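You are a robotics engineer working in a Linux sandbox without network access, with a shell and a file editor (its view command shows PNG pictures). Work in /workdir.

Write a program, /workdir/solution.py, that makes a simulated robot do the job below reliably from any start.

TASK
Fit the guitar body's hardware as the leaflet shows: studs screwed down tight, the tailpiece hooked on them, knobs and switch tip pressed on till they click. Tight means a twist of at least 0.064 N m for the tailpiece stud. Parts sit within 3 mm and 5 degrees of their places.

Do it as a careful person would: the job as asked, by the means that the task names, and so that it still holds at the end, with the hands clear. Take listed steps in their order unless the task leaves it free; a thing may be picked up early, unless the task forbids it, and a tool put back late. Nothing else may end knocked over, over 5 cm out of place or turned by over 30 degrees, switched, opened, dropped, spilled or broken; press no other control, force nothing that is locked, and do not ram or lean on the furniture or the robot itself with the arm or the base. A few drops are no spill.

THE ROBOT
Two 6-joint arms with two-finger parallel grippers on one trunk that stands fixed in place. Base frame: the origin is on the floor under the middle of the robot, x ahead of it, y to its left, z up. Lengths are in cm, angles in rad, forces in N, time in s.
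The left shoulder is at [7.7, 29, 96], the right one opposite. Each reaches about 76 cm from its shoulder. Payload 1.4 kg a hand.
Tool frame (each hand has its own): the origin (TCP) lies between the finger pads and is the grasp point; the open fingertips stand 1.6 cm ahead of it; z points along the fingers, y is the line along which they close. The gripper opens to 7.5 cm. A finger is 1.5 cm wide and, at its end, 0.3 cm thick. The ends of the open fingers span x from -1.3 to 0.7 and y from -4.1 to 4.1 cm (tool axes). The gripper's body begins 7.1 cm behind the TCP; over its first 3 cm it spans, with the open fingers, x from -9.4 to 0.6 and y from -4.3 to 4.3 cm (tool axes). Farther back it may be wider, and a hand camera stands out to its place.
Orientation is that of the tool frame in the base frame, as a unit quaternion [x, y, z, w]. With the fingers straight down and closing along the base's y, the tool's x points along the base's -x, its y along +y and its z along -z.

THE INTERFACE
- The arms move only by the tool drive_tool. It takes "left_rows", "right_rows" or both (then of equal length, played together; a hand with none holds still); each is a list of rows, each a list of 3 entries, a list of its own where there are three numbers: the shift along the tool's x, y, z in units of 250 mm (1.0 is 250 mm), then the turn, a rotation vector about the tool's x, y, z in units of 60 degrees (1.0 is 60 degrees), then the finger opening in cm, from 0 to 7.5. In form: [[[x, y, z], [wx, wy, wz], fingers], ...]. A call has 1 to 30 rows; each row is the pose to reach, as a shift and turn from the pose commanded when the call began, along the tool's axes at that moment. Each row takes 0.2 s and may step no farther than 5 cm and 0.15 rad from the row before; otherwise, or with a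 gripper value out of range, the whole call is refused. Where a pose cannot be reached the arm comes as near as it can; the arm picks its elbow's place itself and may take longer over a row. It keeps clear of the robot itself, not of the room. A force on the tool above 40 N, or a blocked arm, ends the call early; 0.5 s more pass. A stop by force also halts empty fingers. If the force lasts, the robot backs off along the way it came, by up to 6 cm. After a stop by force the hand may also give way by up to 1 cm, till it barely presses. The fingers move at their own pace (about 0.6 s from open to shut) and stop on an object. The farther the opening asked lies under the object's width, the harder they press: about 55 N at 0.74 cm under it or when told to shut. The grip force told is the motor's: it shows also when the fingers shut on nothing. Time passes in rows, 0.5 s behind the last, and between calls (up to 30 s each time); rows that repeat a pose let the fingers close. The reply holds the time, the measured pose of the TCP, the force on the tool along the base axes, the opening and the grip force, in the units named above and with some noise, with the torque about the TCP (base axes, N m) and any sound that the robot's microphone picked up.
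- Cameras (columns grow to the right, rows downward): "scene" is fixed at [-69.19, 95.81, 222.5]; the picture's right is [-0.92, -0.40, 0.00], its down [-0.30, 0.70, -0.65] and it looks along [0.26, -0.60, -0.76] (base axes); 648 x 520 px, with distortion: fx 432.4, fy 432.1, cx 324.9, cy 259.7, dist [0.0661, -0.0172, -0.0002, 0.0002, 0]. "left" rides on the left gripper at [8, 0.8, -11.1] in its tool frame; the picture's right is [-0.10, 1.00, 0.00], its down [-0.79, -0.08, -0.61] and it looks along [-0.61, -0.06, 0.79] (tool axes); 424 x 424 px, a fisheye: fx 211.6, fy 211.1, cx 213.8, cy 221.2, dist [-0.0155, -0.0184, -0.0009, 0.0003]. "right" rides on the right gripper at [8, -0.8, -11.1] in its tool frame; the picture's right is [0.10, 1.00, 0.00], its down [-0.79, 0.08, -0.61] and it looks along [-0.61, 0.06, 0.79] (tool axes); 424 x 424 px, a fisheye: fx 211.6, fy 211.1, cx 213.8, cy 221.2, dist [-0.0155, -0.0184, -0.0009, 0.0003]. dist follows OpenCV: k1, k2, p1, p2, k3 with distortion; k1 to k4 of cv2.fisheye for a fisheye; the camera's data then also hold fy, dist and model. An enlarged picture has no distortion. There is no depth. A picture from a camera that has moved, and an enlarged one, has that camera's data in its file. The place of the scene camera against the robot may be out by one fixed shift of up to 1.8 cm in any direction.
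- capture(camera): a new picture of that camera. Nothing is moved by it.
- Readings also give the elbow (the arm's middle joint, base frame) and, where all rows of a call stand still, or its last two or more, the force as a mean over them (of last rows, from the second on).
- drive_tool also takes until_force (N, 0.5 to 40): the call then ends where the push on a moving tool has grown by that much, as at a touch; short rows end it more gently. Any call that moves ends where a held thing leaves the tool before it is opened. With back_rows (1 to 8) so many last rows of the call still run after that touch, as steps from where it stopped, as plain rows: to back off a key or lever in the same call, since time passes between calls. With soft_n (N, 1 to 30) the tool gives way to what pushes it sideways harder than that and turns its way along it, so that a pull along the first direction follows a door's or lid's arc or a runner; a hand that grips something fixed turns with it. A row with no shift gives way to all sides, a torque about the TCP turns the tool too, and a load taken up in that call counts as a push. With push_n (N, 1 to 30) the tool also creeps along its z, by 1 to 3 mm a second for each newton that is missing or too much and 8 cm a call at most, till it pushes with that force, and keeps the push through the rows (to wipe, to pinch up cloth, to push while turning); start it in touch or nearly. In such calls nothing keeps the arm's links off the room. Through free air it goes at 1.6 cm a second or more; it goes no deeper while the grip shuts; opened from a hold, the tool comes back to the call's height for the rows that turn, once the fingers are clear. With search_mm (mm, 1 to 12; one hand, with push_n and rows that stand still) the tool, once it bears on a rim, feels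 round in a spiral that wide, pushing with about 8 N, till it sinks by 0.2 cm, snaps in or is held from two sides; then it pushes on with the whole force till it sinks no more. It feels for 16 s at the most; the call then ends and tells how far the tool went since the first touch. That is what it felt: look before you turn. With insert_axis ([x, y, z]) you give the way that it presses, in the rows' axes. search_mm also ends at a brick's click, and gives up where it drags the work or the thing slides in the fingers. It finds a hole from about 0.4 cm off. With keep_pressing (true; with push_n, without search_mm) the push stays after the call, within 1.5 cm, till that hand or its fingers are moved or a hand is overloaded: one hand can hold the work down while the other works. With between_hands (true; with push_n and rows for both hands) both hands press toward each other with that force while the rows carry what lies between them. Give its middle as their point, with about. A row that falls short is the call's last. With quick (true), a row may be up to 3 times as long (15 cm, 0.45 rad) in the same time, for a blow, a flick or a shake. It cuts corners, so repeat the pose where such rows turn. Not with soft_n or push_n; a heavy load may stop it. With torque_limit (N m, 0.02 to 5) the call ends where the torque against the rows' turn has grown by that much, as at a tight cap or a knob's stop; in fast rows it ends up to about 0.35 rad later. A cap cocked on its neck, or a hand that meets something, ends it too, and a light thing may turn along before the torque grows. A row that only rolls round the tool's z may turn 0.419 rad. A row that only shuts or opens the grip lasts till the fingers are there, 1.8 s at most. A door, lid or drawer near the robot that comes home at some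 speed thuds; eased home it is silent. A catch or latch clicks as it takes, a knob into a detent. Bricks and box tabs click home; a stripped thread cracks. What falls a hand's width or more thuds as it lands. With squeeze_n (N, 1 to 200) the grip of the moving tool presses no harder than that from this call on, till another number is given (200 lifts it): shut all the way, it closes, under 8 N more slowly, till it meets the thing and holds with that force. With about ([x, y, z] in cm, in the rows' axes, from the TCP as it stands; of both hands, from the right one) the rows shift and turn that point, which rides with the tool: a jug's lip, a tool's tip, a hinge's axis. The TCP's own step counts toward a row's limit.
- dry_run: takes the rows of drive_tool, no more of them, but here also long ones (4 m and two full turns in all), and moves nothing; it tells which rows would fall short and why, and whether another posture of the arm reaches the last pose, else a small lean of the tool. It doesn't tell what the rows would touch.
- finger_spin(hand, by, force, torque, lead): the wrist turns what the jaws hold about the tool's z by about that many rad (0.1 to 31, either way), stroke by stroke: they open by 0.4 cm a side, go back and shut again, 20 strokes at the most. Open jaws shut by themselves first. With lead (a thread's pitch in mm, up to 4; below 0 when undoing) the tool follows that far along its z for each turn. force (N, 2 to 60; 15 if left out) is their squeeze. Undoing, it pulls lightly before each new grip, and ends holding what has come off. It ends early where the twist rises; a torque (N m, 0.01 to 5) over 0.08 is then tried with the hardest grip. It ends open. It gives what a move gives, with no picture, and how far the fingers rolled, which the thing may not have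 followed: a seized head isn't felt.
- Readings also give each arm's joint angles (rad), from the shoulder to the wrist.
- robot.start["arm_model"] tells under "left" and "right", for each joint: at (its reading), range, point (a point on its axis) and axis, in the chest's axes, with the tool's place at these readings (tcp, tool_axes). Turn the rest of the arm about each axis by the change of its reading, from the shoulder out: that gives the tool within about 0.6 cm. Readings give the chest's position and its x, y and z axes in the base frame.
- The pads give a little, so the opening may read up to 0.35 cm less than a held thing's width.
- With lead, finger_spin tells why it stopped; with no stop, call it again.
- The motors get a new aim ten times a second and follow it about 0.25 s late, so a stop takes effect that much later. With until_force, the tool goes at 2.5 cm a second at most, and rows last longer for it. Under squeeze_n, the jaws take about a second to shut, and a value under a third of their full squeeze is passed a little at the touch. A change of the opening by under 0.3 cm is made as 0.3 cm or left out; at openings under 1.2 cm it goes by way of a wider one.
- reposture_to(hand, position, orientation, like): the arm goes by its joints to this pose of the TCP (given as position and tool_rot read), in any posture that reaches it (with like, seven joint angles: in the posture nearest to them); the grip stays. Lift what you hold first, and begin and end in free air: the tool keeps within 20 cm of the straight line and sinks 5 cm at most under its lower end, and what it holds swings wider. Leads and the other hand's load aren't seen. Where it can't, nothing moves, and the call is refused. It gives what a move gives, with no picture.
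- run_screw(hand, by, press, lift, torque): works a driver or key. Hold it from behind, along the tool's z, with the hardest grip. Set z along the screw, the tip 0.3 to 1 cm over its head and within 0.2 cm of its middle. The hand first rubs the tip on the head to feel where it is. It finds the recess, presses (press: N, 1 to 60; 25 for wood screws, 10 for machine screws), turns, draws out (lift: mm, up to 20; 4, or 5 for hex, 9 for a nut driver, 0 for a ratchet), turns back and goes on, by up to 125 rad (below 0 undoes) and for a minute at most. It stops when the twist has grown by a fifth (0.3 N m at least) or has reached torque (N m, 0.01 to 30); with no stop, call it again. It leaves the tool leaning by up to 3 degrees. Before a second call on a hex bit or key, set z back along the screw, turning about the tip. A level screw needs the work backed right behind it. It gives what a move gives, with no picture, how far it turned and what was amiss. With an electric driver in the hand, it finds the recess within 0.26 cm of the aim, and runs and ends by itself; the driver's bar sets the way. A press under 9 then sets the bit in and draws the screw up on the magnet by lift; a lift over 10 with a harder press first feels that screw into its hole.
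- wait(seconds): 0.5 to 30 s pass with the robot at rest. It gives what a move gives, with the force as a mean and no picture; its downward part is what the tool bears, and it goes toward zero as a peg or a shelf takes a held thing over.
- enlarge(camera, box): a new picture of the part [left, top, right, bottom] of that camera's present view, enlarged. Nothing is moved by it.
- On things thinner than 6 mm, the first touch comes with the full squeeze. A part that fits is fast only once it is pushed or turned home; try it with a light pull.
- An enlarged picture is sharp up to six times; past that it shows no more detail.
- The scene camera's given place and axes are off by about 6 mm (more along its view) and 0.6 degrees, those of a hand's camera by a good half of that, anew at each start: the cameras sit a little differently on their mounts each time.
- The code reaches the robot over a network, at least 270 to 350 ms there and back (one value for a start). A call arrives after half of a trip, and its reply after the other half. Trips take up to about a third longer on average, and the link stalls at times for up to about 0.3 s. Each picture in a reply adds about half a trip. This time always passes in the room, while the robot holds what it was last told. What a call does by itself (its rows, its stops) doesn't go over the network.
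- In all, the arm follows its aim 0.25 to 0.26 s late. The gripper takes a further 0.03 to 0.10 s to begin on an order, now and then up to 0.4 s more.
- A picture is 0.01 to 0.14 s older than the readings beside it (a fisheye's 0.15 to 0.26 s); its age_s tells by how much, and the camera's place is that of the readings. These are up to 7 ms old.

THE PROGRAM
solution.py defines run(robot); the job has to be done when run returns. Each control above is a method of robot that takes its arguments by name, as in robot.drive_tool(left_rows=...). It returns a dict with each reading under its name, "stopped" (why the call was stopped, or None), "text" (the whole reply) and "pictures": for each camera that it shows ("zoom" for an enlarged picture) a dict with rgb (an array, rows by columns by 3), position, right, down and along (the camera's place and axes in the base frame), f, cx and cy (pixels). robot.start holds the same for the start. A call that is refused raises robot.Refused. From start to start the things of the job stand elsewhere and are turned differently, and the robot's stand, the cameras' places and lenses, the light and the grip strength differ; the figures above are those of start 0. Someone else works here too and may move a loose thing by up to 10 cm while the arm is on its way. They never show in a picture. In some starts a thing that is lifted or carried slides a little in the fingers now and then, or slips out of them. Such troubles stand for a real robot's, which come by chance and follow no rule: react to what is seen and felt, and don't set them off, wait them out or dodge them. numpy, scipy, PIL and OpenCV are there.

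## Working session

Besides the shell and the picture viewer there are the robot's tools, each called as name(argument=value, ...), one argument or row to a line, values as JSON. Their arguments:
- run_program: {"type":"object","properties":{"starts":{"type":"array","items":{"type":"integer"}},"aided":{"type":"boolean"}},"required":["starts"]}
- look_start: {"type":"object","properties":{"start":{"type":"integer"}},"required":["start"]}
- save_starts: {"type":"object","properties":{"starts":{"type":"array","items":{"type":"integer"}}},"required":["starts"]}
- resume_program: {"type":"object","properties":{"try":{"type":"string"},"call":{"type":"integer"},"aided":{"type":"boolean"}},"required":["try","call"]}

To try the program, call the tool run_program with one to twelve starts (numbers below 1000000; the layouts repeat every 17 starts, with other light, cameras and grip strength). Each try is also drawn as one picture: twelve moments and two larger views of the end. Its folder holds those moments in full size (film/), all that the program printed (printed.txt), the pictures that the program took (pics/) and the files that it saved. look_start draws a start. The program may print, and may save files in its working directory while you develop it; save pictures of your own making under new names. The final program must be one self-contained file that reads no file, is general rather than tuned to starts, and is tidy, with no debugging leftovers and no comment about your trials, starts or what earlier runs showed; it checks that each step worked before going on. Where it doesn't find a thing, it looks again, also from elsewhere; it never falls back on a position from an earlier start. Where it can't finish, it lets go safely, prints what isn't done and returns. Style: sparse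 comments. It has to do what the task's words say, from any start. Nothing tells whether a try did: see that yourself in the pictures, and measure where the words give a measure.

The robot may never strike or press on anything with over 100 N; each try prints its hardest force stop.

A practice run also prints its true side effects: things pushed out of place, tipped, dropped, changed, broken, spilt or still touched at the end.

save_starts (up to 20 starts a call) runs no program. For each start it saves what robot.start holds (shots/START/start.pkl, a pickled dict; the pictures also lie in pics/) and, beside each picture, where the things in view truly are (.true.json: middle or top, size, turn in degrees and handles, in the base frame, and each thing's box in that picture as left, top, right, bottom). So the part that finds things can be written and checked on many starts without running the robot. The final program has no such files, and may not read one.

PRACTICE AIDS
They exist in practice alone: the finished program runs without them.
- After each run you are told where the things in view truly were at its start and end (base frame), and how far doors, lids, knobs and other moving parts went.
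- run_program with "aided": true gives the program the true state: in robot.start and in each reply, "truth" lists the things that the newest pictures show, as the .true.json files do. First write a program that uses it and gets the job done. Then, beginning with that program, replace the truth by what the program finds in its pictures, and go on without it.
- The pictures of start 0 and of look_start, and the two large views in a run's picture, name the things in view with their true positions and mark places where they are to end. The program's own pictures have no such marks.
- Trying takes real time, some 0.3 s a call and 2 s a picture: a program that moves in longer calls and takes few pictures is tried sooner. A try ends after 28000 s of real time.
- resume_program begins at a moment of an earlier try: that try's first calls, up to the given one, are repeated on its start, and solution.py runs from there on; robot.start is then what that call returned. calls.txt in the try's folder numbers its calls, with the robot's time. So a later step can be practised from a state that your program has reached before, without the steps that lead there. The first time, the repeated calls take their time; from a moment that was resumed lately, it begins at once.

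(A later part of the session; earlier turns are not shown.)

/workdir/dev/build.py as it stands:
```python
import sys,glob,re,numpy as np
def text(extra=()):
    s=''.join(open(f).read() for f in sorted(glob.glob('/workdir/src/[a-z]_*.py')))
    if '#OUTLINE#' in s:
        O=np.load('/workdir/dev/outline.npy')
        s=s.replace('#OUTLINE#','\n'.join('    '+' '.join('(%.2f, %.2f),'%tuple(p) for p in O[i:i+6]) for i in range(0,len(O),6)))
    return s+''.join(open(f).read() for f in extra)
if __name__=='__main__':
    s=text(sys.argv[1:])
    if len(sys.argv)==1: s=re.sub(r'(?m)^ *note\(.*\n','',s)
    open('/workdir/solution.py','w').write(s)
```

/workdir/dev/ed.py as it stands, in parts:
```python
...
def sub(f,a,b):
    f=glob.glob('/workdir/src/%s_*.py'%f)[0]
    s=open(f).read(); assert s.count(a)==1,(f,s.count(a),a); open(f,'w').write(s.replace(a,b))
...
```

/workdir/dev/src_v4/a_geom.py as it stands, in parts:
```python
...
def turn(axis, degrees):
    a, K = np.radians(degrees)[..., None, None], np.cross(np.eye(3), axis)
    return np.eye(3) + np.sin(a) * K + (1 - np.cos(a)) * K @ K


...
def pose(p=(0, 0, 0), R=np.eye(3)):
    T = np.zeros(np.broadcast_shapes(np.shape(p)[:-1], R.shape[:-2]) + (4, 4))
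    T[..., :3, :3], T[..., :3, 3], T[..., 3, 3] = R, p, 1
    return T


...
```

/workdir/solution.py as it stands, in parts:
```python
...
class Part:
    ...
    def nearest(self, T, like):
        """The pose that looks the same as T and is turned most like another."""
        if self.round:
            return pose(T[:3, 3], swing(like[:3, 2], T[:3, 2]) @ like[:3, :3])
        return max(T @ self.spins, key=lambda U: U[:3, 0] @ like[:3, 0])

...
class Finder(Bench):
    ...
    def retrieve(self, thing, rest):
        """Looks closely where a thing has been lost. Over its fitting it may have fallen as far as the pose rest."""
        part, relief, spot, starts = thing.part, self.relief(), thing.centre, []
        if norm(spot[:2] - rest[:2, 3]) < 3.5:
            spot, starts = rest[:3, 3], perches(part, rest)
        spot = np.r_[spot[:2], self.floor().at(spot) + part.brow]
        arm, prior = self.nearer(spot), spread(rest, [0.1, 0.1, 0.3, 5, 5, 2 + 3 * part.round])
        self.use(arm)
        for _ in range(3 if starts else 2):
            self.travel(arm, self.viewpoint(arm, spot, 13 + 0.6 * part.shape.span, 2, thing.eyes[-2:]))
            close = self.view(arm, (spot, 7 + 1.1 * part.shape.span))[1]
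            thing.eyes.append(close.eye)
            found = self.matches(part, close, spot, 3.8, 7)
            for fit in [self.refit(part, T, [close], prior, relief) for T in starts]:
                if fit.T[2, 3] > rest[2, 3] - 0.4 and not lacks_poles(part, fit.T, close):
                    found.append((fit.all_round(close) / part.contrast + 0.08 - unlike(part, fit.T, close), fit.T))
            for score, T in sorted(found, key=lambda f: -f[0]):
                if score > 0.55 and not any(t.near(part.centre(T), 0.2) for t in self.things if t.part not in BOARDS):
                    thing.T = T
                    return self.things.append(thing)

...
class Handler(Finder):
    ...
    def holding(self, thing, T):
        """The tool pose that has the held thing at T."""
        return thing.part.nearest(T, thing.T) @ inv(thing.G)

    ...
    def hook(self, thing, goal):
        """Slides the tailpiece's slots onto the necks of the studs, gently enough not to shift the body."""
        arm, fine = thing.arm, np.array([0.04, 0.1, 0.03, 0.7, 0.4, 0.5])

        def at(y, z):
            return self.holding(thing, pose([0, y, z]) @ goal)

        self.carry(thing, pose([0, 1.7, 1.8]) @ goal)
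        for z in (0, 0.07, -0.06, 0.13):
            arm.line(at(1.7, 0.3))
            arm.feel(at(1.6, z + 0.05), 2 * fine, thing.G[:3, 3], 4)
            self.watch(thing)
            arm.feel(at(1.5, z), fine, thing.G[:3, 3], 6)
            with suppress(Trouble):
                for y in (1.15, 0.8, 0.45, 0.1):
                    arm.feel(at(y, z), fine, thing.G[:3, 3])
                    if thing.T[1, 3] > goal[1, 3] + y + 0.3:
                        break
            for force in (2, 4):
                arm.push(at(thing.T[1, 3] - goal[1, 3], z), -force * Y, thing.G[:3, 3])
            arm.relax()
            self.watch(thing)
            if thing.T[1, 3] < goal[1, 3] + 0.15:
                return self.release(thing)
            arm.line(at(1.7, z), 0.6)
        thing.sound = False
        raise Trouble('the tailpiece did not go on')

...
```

View /tmp/m.png

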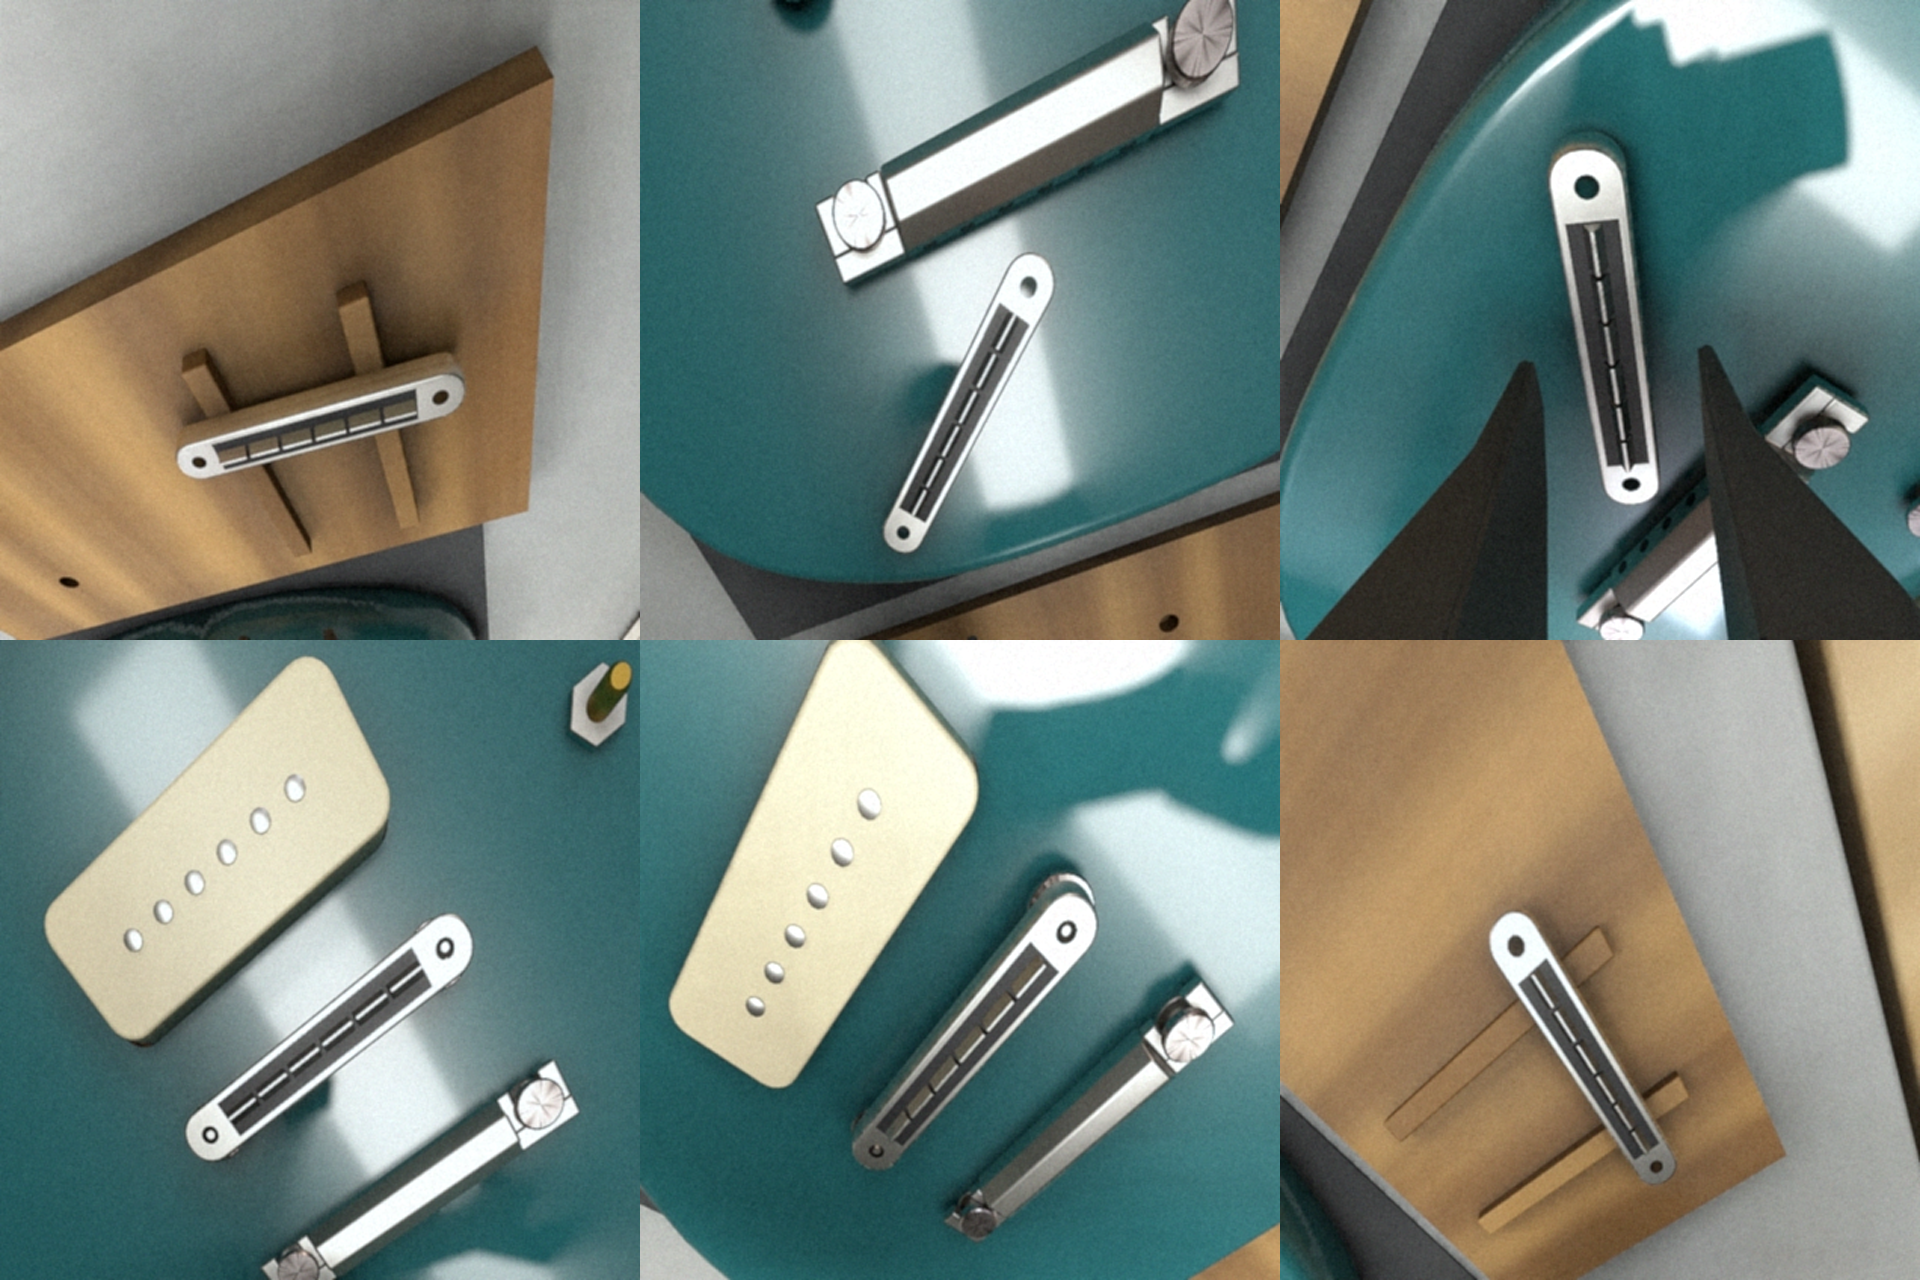

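```bash
cd /workdir/dev; cat > /tmp/p.py <<'E'
from ed import *
sub('k','''                    thing.T = T
                    return self.things.append(thing)''','''                    thing.T = part.nearest(T, thing.T)
                    return self.things.append(thing)''')
sub('m','''            return self.holding(thing, pose([0, y, z]) @ goal)
''','''            return self.holding(thing, pose([0, y, z]) @ goal @ pose(R=turn(Y, tilt)))
''')
sub('m','''        for z in (0, 0.07, -0.06, 0.13):
''','''        for z, tilt in ((0, 0), (0.07, 0), (-0.06, 0), (0.13, 0), (-0.13, 0), (0, 1.3), (0, -1.3)):
''')
E
PYTHONPATH=$PYTHONPATH:. python3 /tmp/p.py; cd ..; cat src/a_geom.py; python3 dev/build.py; python3 dev/lint.py; diff solution.py dev/final_v4.py
```

```text
"""Fits the hardware of a guitar body with two soft arms and their hand cameras.

Everything is planned in the body's frame (cm): z is up and zero on the body's top face,
y runs from the neck to the tail.
"""
import copy
import re
from contextlib import suppress

import cv2
import numpy as np
from scipy.interpolate import CubicSpline
from scipy.spatial.transform import Rotation

inv, norm = np.linalg.inv, np.linalg.norm
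X, Y, Z = np.eye(3)
DOWN = np.diag([-1.0, 1.0, -1.0])


class Trouble(Exception):
    """A step went wrong and may be tried again."""


class Hopeless(Exception):
    """A step can't be done."""


# ---------------------------------------------------------------- geometry

def rot(v):
    return cv2.Rodrigues(np.asarray(v, float))[0]


def turn(axis, degrees):
    a, K = np.radians(degrees)[..., None, None], np.cross(np.eye(3), axis)
    return np.eye(3) + np.sin(a) * K + (1 - np.cos(a)) * K @ K


def log(R):
    return Rotation.from_matrix(R).as_rotvec()


def unit(v):
    v = np.asarray(v, float)
    return v / np.maximum(norm(v, axis=-1, keepdims=True), 1e-12)


def pose(p=(0, 0, 0), R=np.eye(3)):
    T = np.zeros(np.broadcast_shapes(np.shape(p)[:-1], R.shape[:-2]) + (4, 4))
    T[..., :3, :3], T[..., :3, 3], T[..., 3, 3] = R, p, 1
    return T


def raised(T, height):
    return pose(np.multiply.outer(height, Z)) @ T


def apply(T, P):
    return np.asarray(P, float) @ T[:3, :3].T + T[:3, 3]


def placed(T, points):
    """The same points under each of many poses."""
    return points @ np.swapaxes(T[..., :3, :3], -1, -2) + T[..., None, :3, 3]


def moved(T, x, pivot=None):
    """T shifted by x[:3] and turned by x[3:] about the pivot, both in outer axes."""
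    c = T[:3, 3] if pivot is None else pivot
    R = rot(x[3:])
    return pose(c + R @ (T[:3, 3] - c) + x[:3], R @ T[:3, :3])


def gap(A, B):
    """The shift and turn that take pose A to pose B."""
    return np.r_[B[:3, 3] - A[:3, 3], log(B[:3, :3] @ A[:3, :3].T)]


def swing(a, b):
    """The smallest rotation that takes direction a to direction b."""
    c = np.cross(a, b)
    if norm(c) < 1e-9:
        return np.eye(3) if np.dot(a, b) > 0 else rot(np.pi * unit(np.cross(a, [1, 2, 3])))
    return rot(unit(c) * np.arctan2(norm(c), np.dot(a, b)))


def angle(a, b):
    return np.degrees(np.arccos(np.clip((unit(a) * unit(b)).sum(-1), -1, 1)))


def heading(v):
    return np.degrees(np.arctan2(v[1], v[0]))


def level(degrees):
    return turn(Z, degrees) @ X


def grid(low, high, step, z):
    x, y = np.meshgrid(np.arange(low[0], high[0], step), np.arange(low[1], high[1], step), indexing='ij')
    return np.stack([x, y, np.full_like(x, z, float)], -1)


def combinations(*values):
    return [v.ravel() for v in np.meshgrid(*values, indexing='ij')]


unused def run
1602c1602
<                     thing.T = part.nearest(T, thing.T)
---
>                     thing.T = T
1958c1958
<             return self.holding(thing, pose([0, y, z]) @ goal @ pose(R=turn(Y, tilt)))
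---
>             return self.holding(thing, pose([0, y, z]) @ goal)
1961c1961
<         for z, tilt in ((0, 0), (0.07, 0), (-0.06, 0), (0.13, 0), (-0.13, 0), (0, 1.3), (0, -1.3)):
---
>         for z in (0, 0.07, -0.06, 0.13):
```

run_program(
  starts=[129,130,131],
)

```text
start 129: the program ran to its end; ended at 1769 s after 918 calls; force stops 0; side effects: none; picture: runs/082_start129/film.png
truly, at the start (base frame, cm): soapbar pickup middle [50.1, -12.0, 75.1], turned -92.0 degrees; soapbar pickup middle [31.1, -27.6, 75.1], turned -101.0 degrees; tailpiece middle [46.3, 37.6, 77.0], turned -90.0 degrees; bridge middle [46.3, 42.9, 76.9], turned -90.0 degrees; tailpiece stud middle [22.7, 40.0, 74.6], turned 81.0 degrees; tailpiece stud middle [59.2, 37.4, 74.6], turned -149.0 degrees; control knob middle [58.3, -18.0, 74.8], turned 60.0 degrees; control knob middle [52.1, -19.8, 74.8], turned 102.0 degrees; control knob middle [36.0, -17.3, 75.8], turned -18.0 degrees; switch tip middle [23.1, -18.2, 74.4], turned 131.0 degrees; bass ukulele neck middle [29.0, -54.5, 75.4], turned -90.0 degrees; guitar body middle [39.5, 13.0, 77.3], turned -90.0 degrees; knob board middle [37.2, -16.0, 74.8], turned -86.0 degrees; parts board middle [39.8, 40.5, 75.1], turned -90.0 degrees
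truly, at the end (base frame, cm): soapbar pickup middle [39.5, 12.6, 78.3], turned -90.0 degrees; soapbar pickup middle [39.5, 3.7, 78.3], turned -90.0 degrees; tailpiece middle [39.5, 21.9, 79.1], turned -90.0 degrees; bridge middle [39.5, 17.2, 79.7], turned -90.0 degrees; tailpiece stud middle [43.6, 21.8, 78.6], turned 92.0 degrees; tailpiece stud middle [35.4, 21.8, 78.6], turned 125.0 degrees; control knob middle [29.9, 25.8, 79.5], turned 78.0 degrees; control knob middle [28.3, 20.4, 79.5], turned 147.0 degrees; control knob middle [30.3, 15.2, 79.5], turned 71.0 degrees; switch tip middle [30.5, 0.5, 80.1], turned -177.0 degrees; bass ukulele neck middle [29.0, -54.5, 75.4], turned -90.0 degrees; parts board middle [39.8, 40.5, 75.1], turned -90.0 degrees; purple power lead middle [28.7, 67.5, 74.3]; purple power plug middle [38.5, 63.5, 74.6], turned -90.0 degrees; purple power plug middle [38.5, 71.5, 74.6], turned -90.0 degrees; orange patch plug middle [38.6, 78.5, 74.7], turned -90.0 degrees
All the hardware is fitted.

start 130: the program ran to its end; ended at 1687 s after 885 calls; force stops 0; side effects: none; picture: runs/082_start130/film.png
truly, at the start (base frame, cm): soapbar pickup middle [55.5, -17.7, 75.1], turned 6.0 degrees; soapbar pickup middle [37.7, -24.2, 75.1], turned -178.0 degrees; tailpiece middle [41.5, 34.1, 77.0], turned -90.0 degrees; bridge middle [41.5, 39.5, 76.9], turned -90.0 degrees; tailpiece stud middle [50.7, 34.8, 74.6], turned 44.0 degrees; tailpiece stud middle [17.8, 31.2, 74.6], turned 106.0 degrees; control knob middle [24.4, -14.3, 75.8], turned -116.0 degrees; control knob middle [49.8, -16.0, 74.8], turned -32.0 degrees; control knob middle [45.1, -27.1, 74.8], turned -1.0 degrees; switch tip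 middle [24.5, -28.7, 74.4], turned -142.0 degrees; guitar body middle [34.5, 8.0, 77.3], turned -90.0 degrees; parts board middle [35.0, 37.0, 75.1], turned -90.0 degrees; bass ukulele neck middle [24.0, -59.5, 75.4], turned -90.0 degrees; knob board middle [26.4, -19.2, 74.8], turned -91.0 degrees; leaflet middle [68.0, 10.1, 87.3], turned -95.0 degrees; purple power plug middle [33.5, 58.5, 74.6], turned -90.0 degrees
truly, at the end (base frame, cm): soapbar pickup middle [34.5, -1.2, 78.3], turned -89.0 degrees; soapbar pickup middle [34.5, 7.6, 78.3], turned -90.0 degrees; tailpiece middle [34.6, 16.9, 79.1], turned -90.0 degrees; bridge middle [34.5, 12.2, 79.7], turned -90.0 degrees; tailpiece stud middle [38.6, 16.8, 78.6], turned 91.0 degrees; tailpiece stud middle [30.4, 16.8, 78.6], turned 120.0 degrees; control knob middle [25.3, 10.2, 79.5], turned 4.0 degrees; control knob middle [24.9, 20.8, 79.5], turned 37.0 degrees; control knob middle [23.3, 15.4, 79.5], turned 74.0 degrees; switch tip middle [25.5, -4.5, 80.1], turned -81.0 degrees; bass ukulele neck middle [24.0, -59.5, 75.4], turned -90.0 degrees; purple power plug middle [33.5, 58.5, 74.6], turned -90.0 degrees; purple power lead middle [23.7, 62.5, 74.3]; parts board middle [35.0, 37.0, 75.1], turned -90.0 degrees; purple power plug middle [33.5, 66.5, 74.6], turned -90.0 degrees; orange patch plug middle [33.6, 73.5, 74.7], turned -90.0 degrees
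Trying again: the pickup is gone
Trying again: the stud is not under the hand
Trying again: the stud is not under the hand
All the hardware is fitted.

start 131: the program ran to its end; ended at 1656 s after 877 calls; force stops 0; side effects: none; picture: runs/082_start131/film.png
truly, at the start (base frame, cm): soapbar pickup middle [65.5, -25.5, 75.1], turned 90.0 degrees; soapbar pickup middle [54.8, -30.1, 75.1], turned -91.0 degrees; tailpiece middle [56.5, 29.1, 77.0], turned -90.0 degrees; bridge middle [56.5, 34.5, 76.9], turned -90.0 degrees; tailpiece stud middle [33.4, 30.3, 74.6], turned -94.0 degrees; control knob middle [52.1, -23.8, 74.8], turned 74.0 degrees; control knob middle [31.9, -25.4, 75.2], turned 104.0 degrees; control knob middle [38.5, -34.3, 74.8], turned -47.0 degrees; bass ukulele neck middle [39.0, -64.5, 75.4], turned -90.0 degrees; purple power lead middle [38.7, 57.5, 74.3]; purple power plug middle [48.5, 53.5, 74.6], turned -90.0 degrees; knob board middle [39.5, -24.6, 74.8], turned -86.0 degrees; parts board middle [50.0, 32.0, 75.1], turned -90.0 degrees; orange patch plug middle [48.6, 68.5, 74.7], turned -90.0 degrees
truly, at the end (base frame, cm): soapbar pickup middle [49.5, 2.6, 78.3], turned 90.0 degrees; soapbar pickup middle [49.5, -6.2, 78.3], turned -90.0 degrees; tailpiece middle [49.6, 11.9, 79.1], turned -90.0 degrees; bridge middle [49.5, 7.2, 79.7], turned -90.0 degrees; tailpiece stud middle [53.7, 11.8, 78.6], turned 108.0 degrees; tailpiece stud middle [45.5, 11.8, 78.6], turned 97.0 degrees; control knob middle [40.0, 15.8, 79.5], turned 96.0 degrees; control knob middle [40.3, 5.2, 79.5], turned -144.0 degrees; control knob middle [38.4, 10.4, 79.5], turned -9.0 degrees; switch tip middle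 [40.5, -9.5, 80.1], turned -26.0 degrees; purple power lead middle [38.7, 57.5, 74.3]; bass ukulele neck middle [39.0, -64.5, 75.4], turned -90.0 degrees; purple power plug middle [48.5, 53.5, 74.6], turned -90.0 degrees; orange patch plug middle [48.6, 68.5, 74.7], turned -90.0 degrees; parts board middle [50.0, 32.0, 75.1], turned -90.0 degrees; knob board middle [39.5, -24.6, 74.8], turned -86.0 degrees
Trying again: the switch tip is gone
All the hardware is fitted.
```

run_program(
  starts=[132,133,134,135],
)

```text
start 132: the program ran to its end; ended at 1753 s after 914 calls; force stops 0; side effects: none; picture: runs/083_start132/film.png
truly, at the start (base frame, cm): soapbar pickup middle [52.6, 2.6, 75.1], turned 179.0 degrees; soapbar pickup middle [47.6, -14.6, 75.1], turned 106.0 degrees; tailpiece middle [40.7, 38.2, 77.0], turned -88.0 degrees; bridge middle [40.5, 43.5, 76.9], turned -88.0 degrees; tailpiece stud middle [21.3, 50.4, 74.6], turned -8.0 degrees; control knob middle [35.7, -23.7, 75.8], turned 49.0 degrees; control knob middle [18.9, -18.8, 74.8], turned 164.0 degrees; control knob middle [52.2, -25.3, 74.8], turned -4.0 degrees; switch tip middle [24.4, -26.7, 74.4], turned -166.0 degrees; parts board middle [34.1, 40.8, 75.1], turned -88.0 degrees; knob board middle [29.5, -18.4, 74.8], turned -82.0 degrees; purple power plug middle [33.5, 63.5, 74.6], turned -90.0 degrees; purple power lead middle [23.7, 67.5, 74.3]; purple power plug middle [33.5, 71.5, 74.6], turned -90.0 degrees; guitar body middle [34.5, 13.0, 77.3], turned -90.0 degrees; orange patch plug middle [33.6, 78.5, 74.7], turned -90.0 degrees
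truly, at the end (base frame, cm): soapbar pickup middle [34.5, 12.6, 78.3], turned -90.0 degrees; soapbar pickup middle [34.5, 3.8, 78.3], turned 90.0 degrees; tailpiece middle [34.5, 22.0, 79.1], turned -89.0 degrees; bridge middle [34.5, 17.2, 79.7], turned -90.0 degrees; tailpiece stud middle [30.4, 21.8, 78.6], turned 62.0 degrees; tailpiece stud middle [38.6, 21.8, 78.6], turned 49.0 degrees; control knob middle [23.3, 20.4, 79.5], turned 141.0 degrees; control knob middle [25.3, 15.2, 79.5], turned -77.0 degrees; control knob middle [24.9, 25.8, 79.5], turned 29.0 degrees; switch tip middle [25.5, 0.5, 80.1], turned 3.0 degrees; bass ukulele neck middle [24.0, -54.5, 75.4], turned -90.0 degrees; parts board middle [34.1, 40.8, 75.1], turned -88.0 degrees; purple power plug middle [33.5, 63.5, 74.6], turned -90.0 degrees; purple power lead middle [23.7, 67.5, 74.3]; purple power plug middle [33.5, 71.5, 74.6], turned -90.0 degrees; orange patch plug middle [33.6, 78.5, 74.7], turned -90.0 degrees
All the hardware is fitted.

start 133: the program ran to its end; ended at 1758 s after 947 calls; force stops 0; side effects: none; picture: runs/083_start133/film.png
truly, at the start (base frame, cm): soapbar pickup middle [54.0, -40.8, 75.1], turned 111.0 degrees; soapbar pickup middle [52.7, -31.8, 75.1], turned -56.0 degrees; tailpiece middle [51.5, 24.1, 77.0], turned -90.0 degrees; bridge middle [51.5, 29.5, 76.9], turned -90.0 degrees; tailpiece stud middle [26.4, 32.0, 74.6], turned 119.0 degrees; tailpiece stud middle [43.5, 19.5, 74.6], turned 142.0 degrees; control knob middle [32.5, -42.4, 74.8], turned 25.0 degrees; control knob middle [35.2, -31.2, 75.8], turned -93.0 degrees; control knob middle [62.3, -29.2, 74.8], turned -158.0 degrees; switch tip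 middle [28.0, -33.4, 74.4], turned -116.0 degrees; purple power lead middle [33.7, 52.5, 74.3]; purple power plug middle [43.5, 48.5, 74.6], turned -90.0 degrees; bass ukulele neck middle [34.0, -69.5, 75.4], turned -90.0 degrees; purple power plug middle [43.5, 56.5, 74.6], turned -90.0 degrees; parts board middle [45.0, 27.0, 75.1], turned -90.0 degrees; orange patch plug middle [43.6, 63.5, 74.7], turned -90.0 degrees
truly, at the end (base frame, cm): soapbar pickup middle [44.5, -2.5, 78.3], turned 90.0 degrees; soapbar pickup middle [44.5, -11.2, 78.3], turned -90.0 degrees; tailpiece middle [44.6, 6.9, 79.1], turned -90.0 degrees; bridge middle [44.6, 2.2, 79.7], turned -90.0 degrees; tailpiece stud middle [48.7, 6.8, 78.6], turned 82.0 degrees; tailpiece stud middle [40.5, 6.8, 78.6], turned 95.0 degrees; control knob middle [35.4, 0.2, 79.5], turned 42.0 degrees; control knob middle [33.4, 5.4, 79.5], turned -93.0 degrees; control knob middle [35.0, 10.8, 79.5], turned -127.0 degrees; switch tip middle [35.5, -14.5, 80.1], turned 107.0 degrees; purple power lead middle [33.7, 52.5, 74.3]; bass ukulele neck middle [34.0, -69.5, 75.4], turned -90.0 degrees; purple power plug middle [43.5, 48.5, 74.6], turned -90.0 degrees; purple power plug middle [43.5, 56.5, 74.6], turned -90.0 degrees; orange patch plug middle [43.6, 63.5, 74.7], turned -90.0 degrees; knob board middle [38.2, -30.1, 74.8], turned -79.0 degrees
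Trying again: the right arm was held up (stopped in row 7 (right hand): the held thing left the tool; the commanded pose is now the measured one)
Trying again: the fingers missed the stud
All the hardware is fitted.

start 134: the program ran to its end; ended at 1876 s after 1024 calls; force stops 0; side effects: none; picture: runs/083_start134/film.png
truly, at the start (base frame, cm): soapbar pickup middle [53.7, -12.1, 75.1], turned -55.0 degrees; soapbar pickup middle [66.0, -13.3, 75.1], turned -34.0 degrees; tailpiece middle [51.5, 39.1, 77.0], turned -90.0 degrees; bridge middle [51.5, 44.5, 76.9], turned -90.0 degrees; tailpiece stud middle [27.0, 39.9, 74.6], turned -24.0 degrees; tailpiece stud middle [40.9, 34.3, 74.6], turned 144.0 degrees; control knob middle [41.4, -11.0, 75.8], turned -73.0 degrees; control knob middle [43.2, -27.3, 74.8], turned 136.0 degrees; control knob middle [45.9, -21.0, 74.8], turned -176.0 degrees; guitar body middle [44.5, 13.0, 77.3], turned -90.0 degrees; bass ukulele neck middle [34.0, -54.5, 75.4], turned -90.0 degrees; parts board middle [45.0, 42.0, 75.1], turned -90.0 degrees; knob board middle [36.5, -16.5, 74.8], turned -90.0 degrees; leaflet middle [73.4, 22.7, 87.3], turned -89.0 degrees
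truly, at the end (base frame, cm): soapbar pickup middle [44.5, 12.6, 78.3], turned -90.0 degrees; soapbar pickup middle [44.5, 3.8, 78.3], turned -90.0 degrees; tailpiece middle [44.5, 22.0, 79.1], turned -89.0 degrees; bridge middle [44.6, 17.2, 79.7], turned -90.0 degrees; tailpiece stud middle [48.6, 21.8, 78.6], turned 46.0 degrees; tailpiece stud middle [40.4, 21.8, 78.6], turned 81.0 degrees; control knob middle [35.3, 15.2, 79.5], turned -53.0 degrees; control knob middle [33.3, 20.4, 79.5], turned 152.0 degrees; control knob middle [34.9, 25.8, 79.5], turned -101.0 degrees; switch tip middle [35.5, 0.5, 80.1], turned -163.0 degrees; bass ukulele neck middle [34.0, -54.5, 75.4], turned -90.0 degrees; purple power lead middle [33.7, 67.5, 74.3]; parts board middle [45.0, 42.0, 75.1], turned -90.0 degrees; purple power plug middle [43.5, 63.5, 74.6], turned -90.0 degrees; purple power plug middle [43.5, 71.5, 74.6], turned -90.0 degrees; orange patch plug middle [43.6, 78.5, 74.7], turned -90.0 degrees
Trying again: the pickup is gone
All the hardware is fitted.

start 135: the program ran to its end; ended at 1749 s after 885 calls; force stops 0; side effects: none; picture: runs/083_start135/film.png
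truly, at the start (base frame, cm): soapbar pickup middle [48.3, -24.8, 75.1], turned -83.0 degrees; soapbar pickup middle [50.6, -33.4, 75.1], turned 39.0 degrees; tailpiece middle [45.8, 28.0, 77.0], turned -89.0 degrees; bridge middle [45.6, 33.4, 76.9], turned -89.0 degrees; tailpiece stud middle [46.1, 40.5, 74.6], turned 38.0 degrees; tailpiece stud middle [21.0, 18.5, 74.6], turned 176.0 degrees; control knob middle [58.9, -23.8, 74.8], turned -48.0 degrees; control knob middle [31.5, -23.7, 75.4], turned -41.0 degrees; control knob middle [40.9, -35.2, 74.8], turned 59.0 degrees; guitar body middle [39.5, 3.0, 77.3], turned -90.0 degrees; knob board middle [29.1, -30.6, 74.8], turned -119.0 degrees; parts board middle [39.2, 30.7, 75.1], turned -89.0 degrees; leaflet middle [67.6, 16.6, 87.3], turned -92.0 degrees
truly, at the end (base frame, cm): soapbar pickup middle [39.5, -6.2, 78.3], turned -90.0 degrees; soapbar pickup middle [39.5, 2.6, 78.3], turned 89.0 degrees; tailpiece middle [39.6, 11.9, 79.1], turned -90.0 degrees; bridge middle [39.5, 7.1, 79.7], turned -90.0 degrees; tailpiece stud middle [35.4, 11.8, 78.6], turned 100.0 degrees; tailpiece stud middle [43.6, 11.8, 78.6], turned 93.0 degrees; control knob middle [28.3, 10.4, 79.5], turned -15.0 degrees; control knob middle [30.3, 5.2, 79.5], turned -61.0 degrees; control knob middle [29.9, 15.8, 79.5], turned 100.0 degrees; switch tip middle [30.5, -9.5, 80.1], turned 67.0 degrees; purple power lead middle [28.7, 57.5, 74.3]; bass ukulele neck middle [29.0, -64.5, 75.4], turned -90.0 degrees; purple power plug middle [38.5, 53.5, 74.6], turned -90.0 degrees; purple power plug middle [38.5, 61.5, 74.6], turned -90.0 degrees; knob board middle [29.1, -30.6, 74.8], turned -119.0 degrees; orange patch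 plug middle [38.6, 68.5, 74.7], turned -90.0 degrees
All the hardware is fitted.
```

```bash
cd /workdir; cp solution.py dev/final_v5.py; rm -rf dev/src_v5; cp -r src dev/src_v5; cat dev/hz.py dev/e32.py dev/e35.py dev/e38.py; cat /tmp/t.py
```

```text
# ---- dev harness
import pickle, io, time, os, sys, traceback
np.set_printoptions(precision=3, suppress=True, linewidth=170)
LOG = []
class Tap:
    def __init__(s, robot, n=0):
        s.robot, s.start, s.Refused, s.n = robot, robot.start, robot.Refused, n
        s.truth = {}; s.t = 0
    def __getattr__(s, name):
        def call(**kw):
            r = getattr(s.robot, name)(**kw); s.n += 1; LOG.append((name, kw, r)); s.t = r.get('t', s.t); s.r = r
            if 'truth' in r: s.truth = r['truth']
            extra = [l for l in r['text'].split('\n') if l and not l.startswith(('stops so far', 'left_', 'right_', 'chest', 't:', 'left joints', 'right joints'))]
            if extra and name not in ('capture', 'enlarge'): print('   #%d' % s.n, ' | '.join(extra)[:300])
            return r
        return call
class Pk(pickle.Pickler):
    def persistent_id(s, o):
        if isinstance(o, Tap): return 'robot'
        if isinstance(o, type) and globals().get(o.__name__) is o and o.__module__ == Tap.__module__: return 'c' + o.__name__
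        for k, v in SHARED.items():
            if o is v: return 'g' + k
SHARED = {k: v for k, v in globals().items() if isinstance(v, (Solid, Part))}
def dump(o, f):
    with open(f, 'wb') as h: Pk(h).dump(o)
def load(f, robot=None):
    class Un(pickle.Unpickler):
        def persistent_load(s, k): return robot if k == 'robot' else globals()[k[1:]]
    return Un(open(f, 'rb')).load()
def checkpoint(b, name):
    dump((b.robot.n, b), name + '.ck'); print('checkpoint', name, 'call', b.robot.n, 't', b.robot.t)
def restore(robot, f):
    tap = Tap(robot); tap.n, b = load('/workdir/runs/' + f + '.ck', tap); b.body = Body(); return b
def draw(shot, items, sc=2, col=(255, 0, 255)):
    im = cv2.resize(shot.rgb[:, :, ::-1].astype(np.uint8), None, fx=sc, fy=sc, interpolation=cv2.INTER_CUBIC)
    m = cv2.resize(shot.seen, None, fx=sc, fy=sc) < .5; im[m] = im[m] * .8 + [40, 0, 0]
    for shape, T in items:
        P = apply(T, shape.edges(apply(inv(T), shot.eye))[:, 0])
        for u in shot.project(P):
            if np.abs(u).max() < 3000: cv2.circle(im, tuple(np.round(((u + .5) * sc - .5) * 16).astype(int)), 10, col, -1, cv2.LINE_AA, 4)
    return im
def mont(ims, cols, out='/workdir/dev/m.png', labels=None):
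    ims = [i.copy() for i in ims]
    for k, i in enumerate(ims): cv2.putText(i, str(labels[k] if labels else k), (3, 14), 0, .45, (0, 255, 255), 1)
    h = max(i.shape[0] for i in ims); w = max(i.shape[1] for i in ims)
    ims = [np.pad(i, ((0, h - i.shape[0]), (0, w - i.shape[1]), (0, 0))) for i in ims]
    while len(ims) % cols: ims.append(np.zeros_like(ims[0]))
    cv2.imwrite(out, np.vstack([np.hstack(ims[i:i + cols]) for i in range(0, len(ims), cols)]))
IMS = []
def show(label, shot, items=(), sc=1): IMS.append((label, draw(shot, items, sc)))
def deg(d): return np.r_[d[:3], np.degrees(d[3:])]
def guarded(f):
    def run(robot):
        out=sys.stdout; sys.stdout=open('log.txt','w',buffering=1)
        try: f(robot)
        except Exception: traceback.print_exc(file=sys.stdout)
        sys.stdout=out; L=open('log.txt').read().split('\n')
        print('\n'.join(l[:110] for l in L if l.startswith(('Trying','HOPE','undone','Trace')) or 'Error' in l or ('#' in l[:5] and 'heard: snap' not in l and 'left the' not in l))[-900:])
        for k in range(0, len(IMS), 20): mont([i[1] for i in IMS[k:k + 20]], 5 if len(IMS) > 12 else 4, 'show%d.png' % (k // 20), [i[0] for i in IMS[k:k + 20]])
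        dump((robot.start, LOG), 'log.pkl'); dump(VIEWS, 'views.pkl')
    return run
def truth(b, name):
    return [t for t in b.robot.truth if t['name'].endswith(name) and 'centre' in t]

VIEWS = []
NOTES = {}
def note(kind, *a):
    if kind in NOTES: NOTES[kind](*a)
def _sight(arm, fit, shots):
    print('      sight %s %.2f n=%d' % (arm.side[0], fit.support, len(fit.hits)), np.round(deg(fit.x), 2))
def _fingers(arm, fit, shots): print('      fingers %s %.2f' % (arm.side[0], fit.support), np.round(deg(fit.x), 2))
NOTES.update(sight=_sight, fingers=_fingers)
def body_at(tr):
    B = np.array([t['centre'] for t in tr if t['name'] == 'guitar body'][0]); B[2] = 78.4
    B[:2] = np.round((B[:2] - [4.5, 3]) / 5) * 5 + [4.5, 3]; B[1] += .05
    return B
def near_truth(b,th):
    if not hasattr(b,'B') and any(t['name']=='guitar body' for t in b.robot.truth): b.B=body_at(b.robot.truth)
    ts=[t for t in b.robot.truth if 'centre' in t and t['name'].endswith(th.part.name)]
    if not ts or not hasattr(b,'B'): return ''
    t=min(ts,key=lambda t:norm(np.array(t['centre'])-b.B-th.centre)); return 'true-est %s y%d t%d'%(np.round(np.array(t['centre'])-b.B-th.centre,2),t['yaw'],t['tilt'])
def desc(H): return 'y%d t%d r%d'%(heading(np.cross(H[:3,1],Z)),np.degrees(np.arctan2(H[2,0],-H[2,2])),np.degrees(np.arcsin(H[2,1])))
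def pz(th): return '%s ax h%d t%.1f'%(np.round(th.centre,2),heading(th.T[:3,2 if th.part.round else 0]),angle(th.T[:3,2],Z))
def _lead(b,close,point,part,score,T):
    if score>.3: print('  lead',part.name,'%.2f'%score,np.round(part.centre(T),1))
def _locate(b,th,close,score,T):
    t=Thing(th.part,T); print('  locate',th.part.name,'%.2f'%score,pz(t),near_truth(b,t),'#%d'%b.robot.n); show('loc %.2f'%score,close,[(th.part.shape,T)])
def _hover(b,th,close,fit,shown):
    print('  hover %.2f shown %.2f'%(fit.all_round(close),shown),np.round(deg(fit.x),2)); show('hover',close,[(th.part.shape,fit.T)])
def _regard(b,th,shot,fit,score):
    A=th.arm; d=gap(th.G,inv(A.tool)@fit.T); print('  regard %.2f w%.2f'%(score,A.width),np.round(deg(d),2),near_truth(b,Thing(th.part,fit.T)),'#%d'%b.robot.n); show('reg %.2f'%score,shot,[(th.part.shape,fit.T),(b.body,np.eye(4))])
def _sight(arm,fit,shots):
    if fit.support<.5 or norm(fit.x[:3])>.25: print('      sight %s %.2f n=%d' % (arm.side[0], fit.support, len(fit.hits)), np.round(deg(fit.x), 2))
NOTES.update(lead=_lead,locate=_locate,hover=_hover,regard=_regard,sight=_sight,
  down=lambda b,A,H: print('  down',np.round(deg(gap(H,A.tool)),2)),
  pick=lambda s,cost,arm,K,o,r: cost<np.inf and print('  pick %s %.1f %s o%.1f %s'%(arm.side[0],cost,desc(s.thing.T@K),o,'s'*int(r))))
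def boot(robot):
    b=Fitter(Tap(robot)); tr=robot.start.get('truth',[])
    if any(t['name']=='guitar body' for t in tr): b.B=body_at(tr)
    return b
def _feed(b,th,goal,z): print('   feed %.2f'%z,np.round(deg(gap(th.part.nearest(goal,th.T),th.T)),2),'z %.2f'%th.T[2,3],np.round(b.robot.r[th.arm.side+'_force']),'#%d'%b.robot.n)
def _inspect(b,th,goal,close,fit):
    print('  inspect %.2f'%fit.all_round(close),np.round(deg(gap(goal,fit.T)),2),near_truth(b,Thing(th.part,fit.T)),'#%d t%d'%(b.robot.n,b.robot.t)); show('insp',close,[(th.part.shape,fit.T),(b.body,np.eye(4))])
NOTES.update(feed=_feed,inspect=_inspect,stroke=lambda b,A,o: o and print('%.0f/%.2f'%((A.q[5]-A.aim[5])*1000,A.twist),end=' '),
  press=lambda b,A,H,f: print('   press',f,np.round(gap(H,A.tool)[:3],2),np.round(b.robot.r[A.side+'_force']),A.heard))
NOTES['straighten']=lambda off,th: print('   straighten',np.round(off,2),'z %.2f'%th.T[2,3])
def play(b,first=0,only=None):
    try:
        if first==0 and not b.things:
            b.survey(); print('survey',[(t.part.name,round(float(t.score),2)) for t in b.things]); checkpoint(b,'s0')
        for k,s in list(enumerate(b.seats))[first:]:
            if only and k not in only: continue
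            print('== seat',k,s.part.name,'real %d'%(time.time()-T0)); b.fill(s); checkpoint(b,'s%d'%(k+1))
        if not only:
            print('== review'); b.review()
            for s in b.seats: b.fill(s)
    except Hopeless as e: print('HOPELESS',e)
    b.leave(); print('undone',[s.part.name for k,s in enumerate(b.seats) if not s.done and (not only or k in only)],'real %d'%(time.time()-T0))
T0=time.time()
_fill=Fitter.recover
def _recover(b,th):
    b.troubles=getattr(b,'troubles',0)+1
    if b.troubles>LIMIT or time.time()-T0>2100: raise Hopeless('too many troubles')
    _fill(b,th)
Fitter.recover=_recover; LIMIT=7
NOTES['lay']=lambda b,th: print('  lay',pz(th),desc(th.arm.tool))
Thing.clicked=False
NOTES['trace']=lambda b,top,mat,s: print('  trace top %.2f/%d mat %.2f/%d'%(top.support,len(top.hits),mat.support,len(mat.hits)),np.round(deg(s)[[0,1,5]],2),'#%d'%b.robot.n)
NOTES['touch']=lambda b,th,H: print('  touch z %.2f'%th.T[2,3],np.round(deg(gap(H,th.arm.tool)),2),near_truth(b,th),'#%d'%b.robot.n)
def _retr(b,th,goal,close,found,n):
    f=sorted(found,key=lambda f:-f[0]); s,T=f[0]
    print('  retrieve',th.part.name,np.round([x[0] for x in f[:4]],2),pz(Thing(th.part,T)),near_truth(b,Thing(th.part,T)),'#%d'%b.robot.n)
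    show('retr %.2f'%s,close,[(th.part.shape,T)])
NOTES['retrieve']=_retr
LIMIT=9
DROPS={0:[(-6.5,-12.2,3.0,0)],1:[(1,-6.6,2.5,15)],5:[(-2.5,4.5,3.0,20)]}
_feed0=Handler.feed
def _feed2(b,th,goal):
    k=[s.thing for s in b.seats].index(th)
    if not DROPS.get(k): return _feed0(b,th,goal)
    x,y,z,yaw=DROPS[k].pop(0); arm=th.arm
    b.carry(th,pose([x,y,z],turn(Z,yaw)@goal[:3,:3]))
    print('DROP',k,th.part.name); checkpoint(b,'d%d'%k)
    arm.held=None; arm.jaws(min(th.width+1.5,7.5)); arm.line(raised(arm.tool,3)); arm.held=th; arm.jaws(0)
    b.shaken=False; b.watch(th)
Handler.feed=_feed2
_add=Finder.add
def _add2(b,t):
    n=len(b.things); _add(b,t); print('   add',t.part.name,'%.2f'%t.score,np.round(t.centre,1),'dropped',n+1-len(b.things))
Finder.add=_add2
@guarded
def run(robot):
    play(boot(robot),0,{0,1,5})
import sys,json,pickle,glob,time,numpy as np,cv2
from PIL import Image
G={'__name__':'s'}; exec(open('/workdir/solution.py').read(),G); globals().update({k:v for k,v in G.items() if not k.startswith('__')})
class R:
    start=pickle.load(open(sorted(glob.glob('/workdir/shots/*/start.pkl'))[0],'rb'))
    Refused=Exception
def pic(run,n):
    f=glob.glob('/workdir/runs/%s/pics/%03d_*.png'%(run,n))[0]; p=json.load(open(f[:-4]+'.json')); p['rgb']=np.array(Image.open(f).convert('RGB')); return p
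def cam(b,p,B):
    T=pose(np.array(p['position'])-B,np.array([p['right'],p['down'],p['along']]).T); u,_,v=np.linalg.svd(T[:3,:3]); T[:3,:3]=u@v
    s=Shot(p,T); tool=T@inv(b.left.mount)
    for h in Fingers(7.5).hulls()+Fingers(0).hulls(): s.block(apply(tool,h),3)
    for d in ([1.5,1.5,1,4,4,4],[.4,.4,.4,1,1,1]):
        fit=b.align(Sketch(b.body.edges),[s],spread(np.eye(4),d),T[:3,3]); s.T=inv(fit.T)@s.T
    return s,fit.support
if __name__=='__main__':
    b=Fitter(R()); b.lost=8; t=Thing(PICKUP,b.seats[0].goal,1.5); t.fitted=True; b.things=[t]
    run='079_start128'; B=np.array([49.5,8.05,78.4])
    for w,z,r,c in ((233,234,3.8,7),(242,243,3.8,7),(249,250,1.4,4),(294,295,1.4,4)):
        while not glob.glob('/workdir/runs/%s/pics/%03d_[lr]*.png'%(run,w)): w-=1
        s,sup=cam(b,pic(run,w),B); close=Shot(pic(run,z),s.T)
        for spot in ([-3.7,7.6,2.23],[-1.7,5.6,2.23])[:1+(r>2)]:
            t0=time.time(); f=b.matches(PICKUP,close,np.array(spot),r,c)
            print(w,z,'%.2f'%sup,[(round(float(x[0]),2),np.round(PICKUP.centre(x[1]),1),int(angle(x[1][:3,2],Z))) for x in f[:4]],'%.1fs'%(time.time()-t0))
            show('%d %.2f'%(z,f[0][0]),close,[(PICKUP.shape,f[0][1])])
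    mont([i[1] for i in G['IMS']],3,'/tmp/m.png',[i[0] for i in G['IMS']])
```

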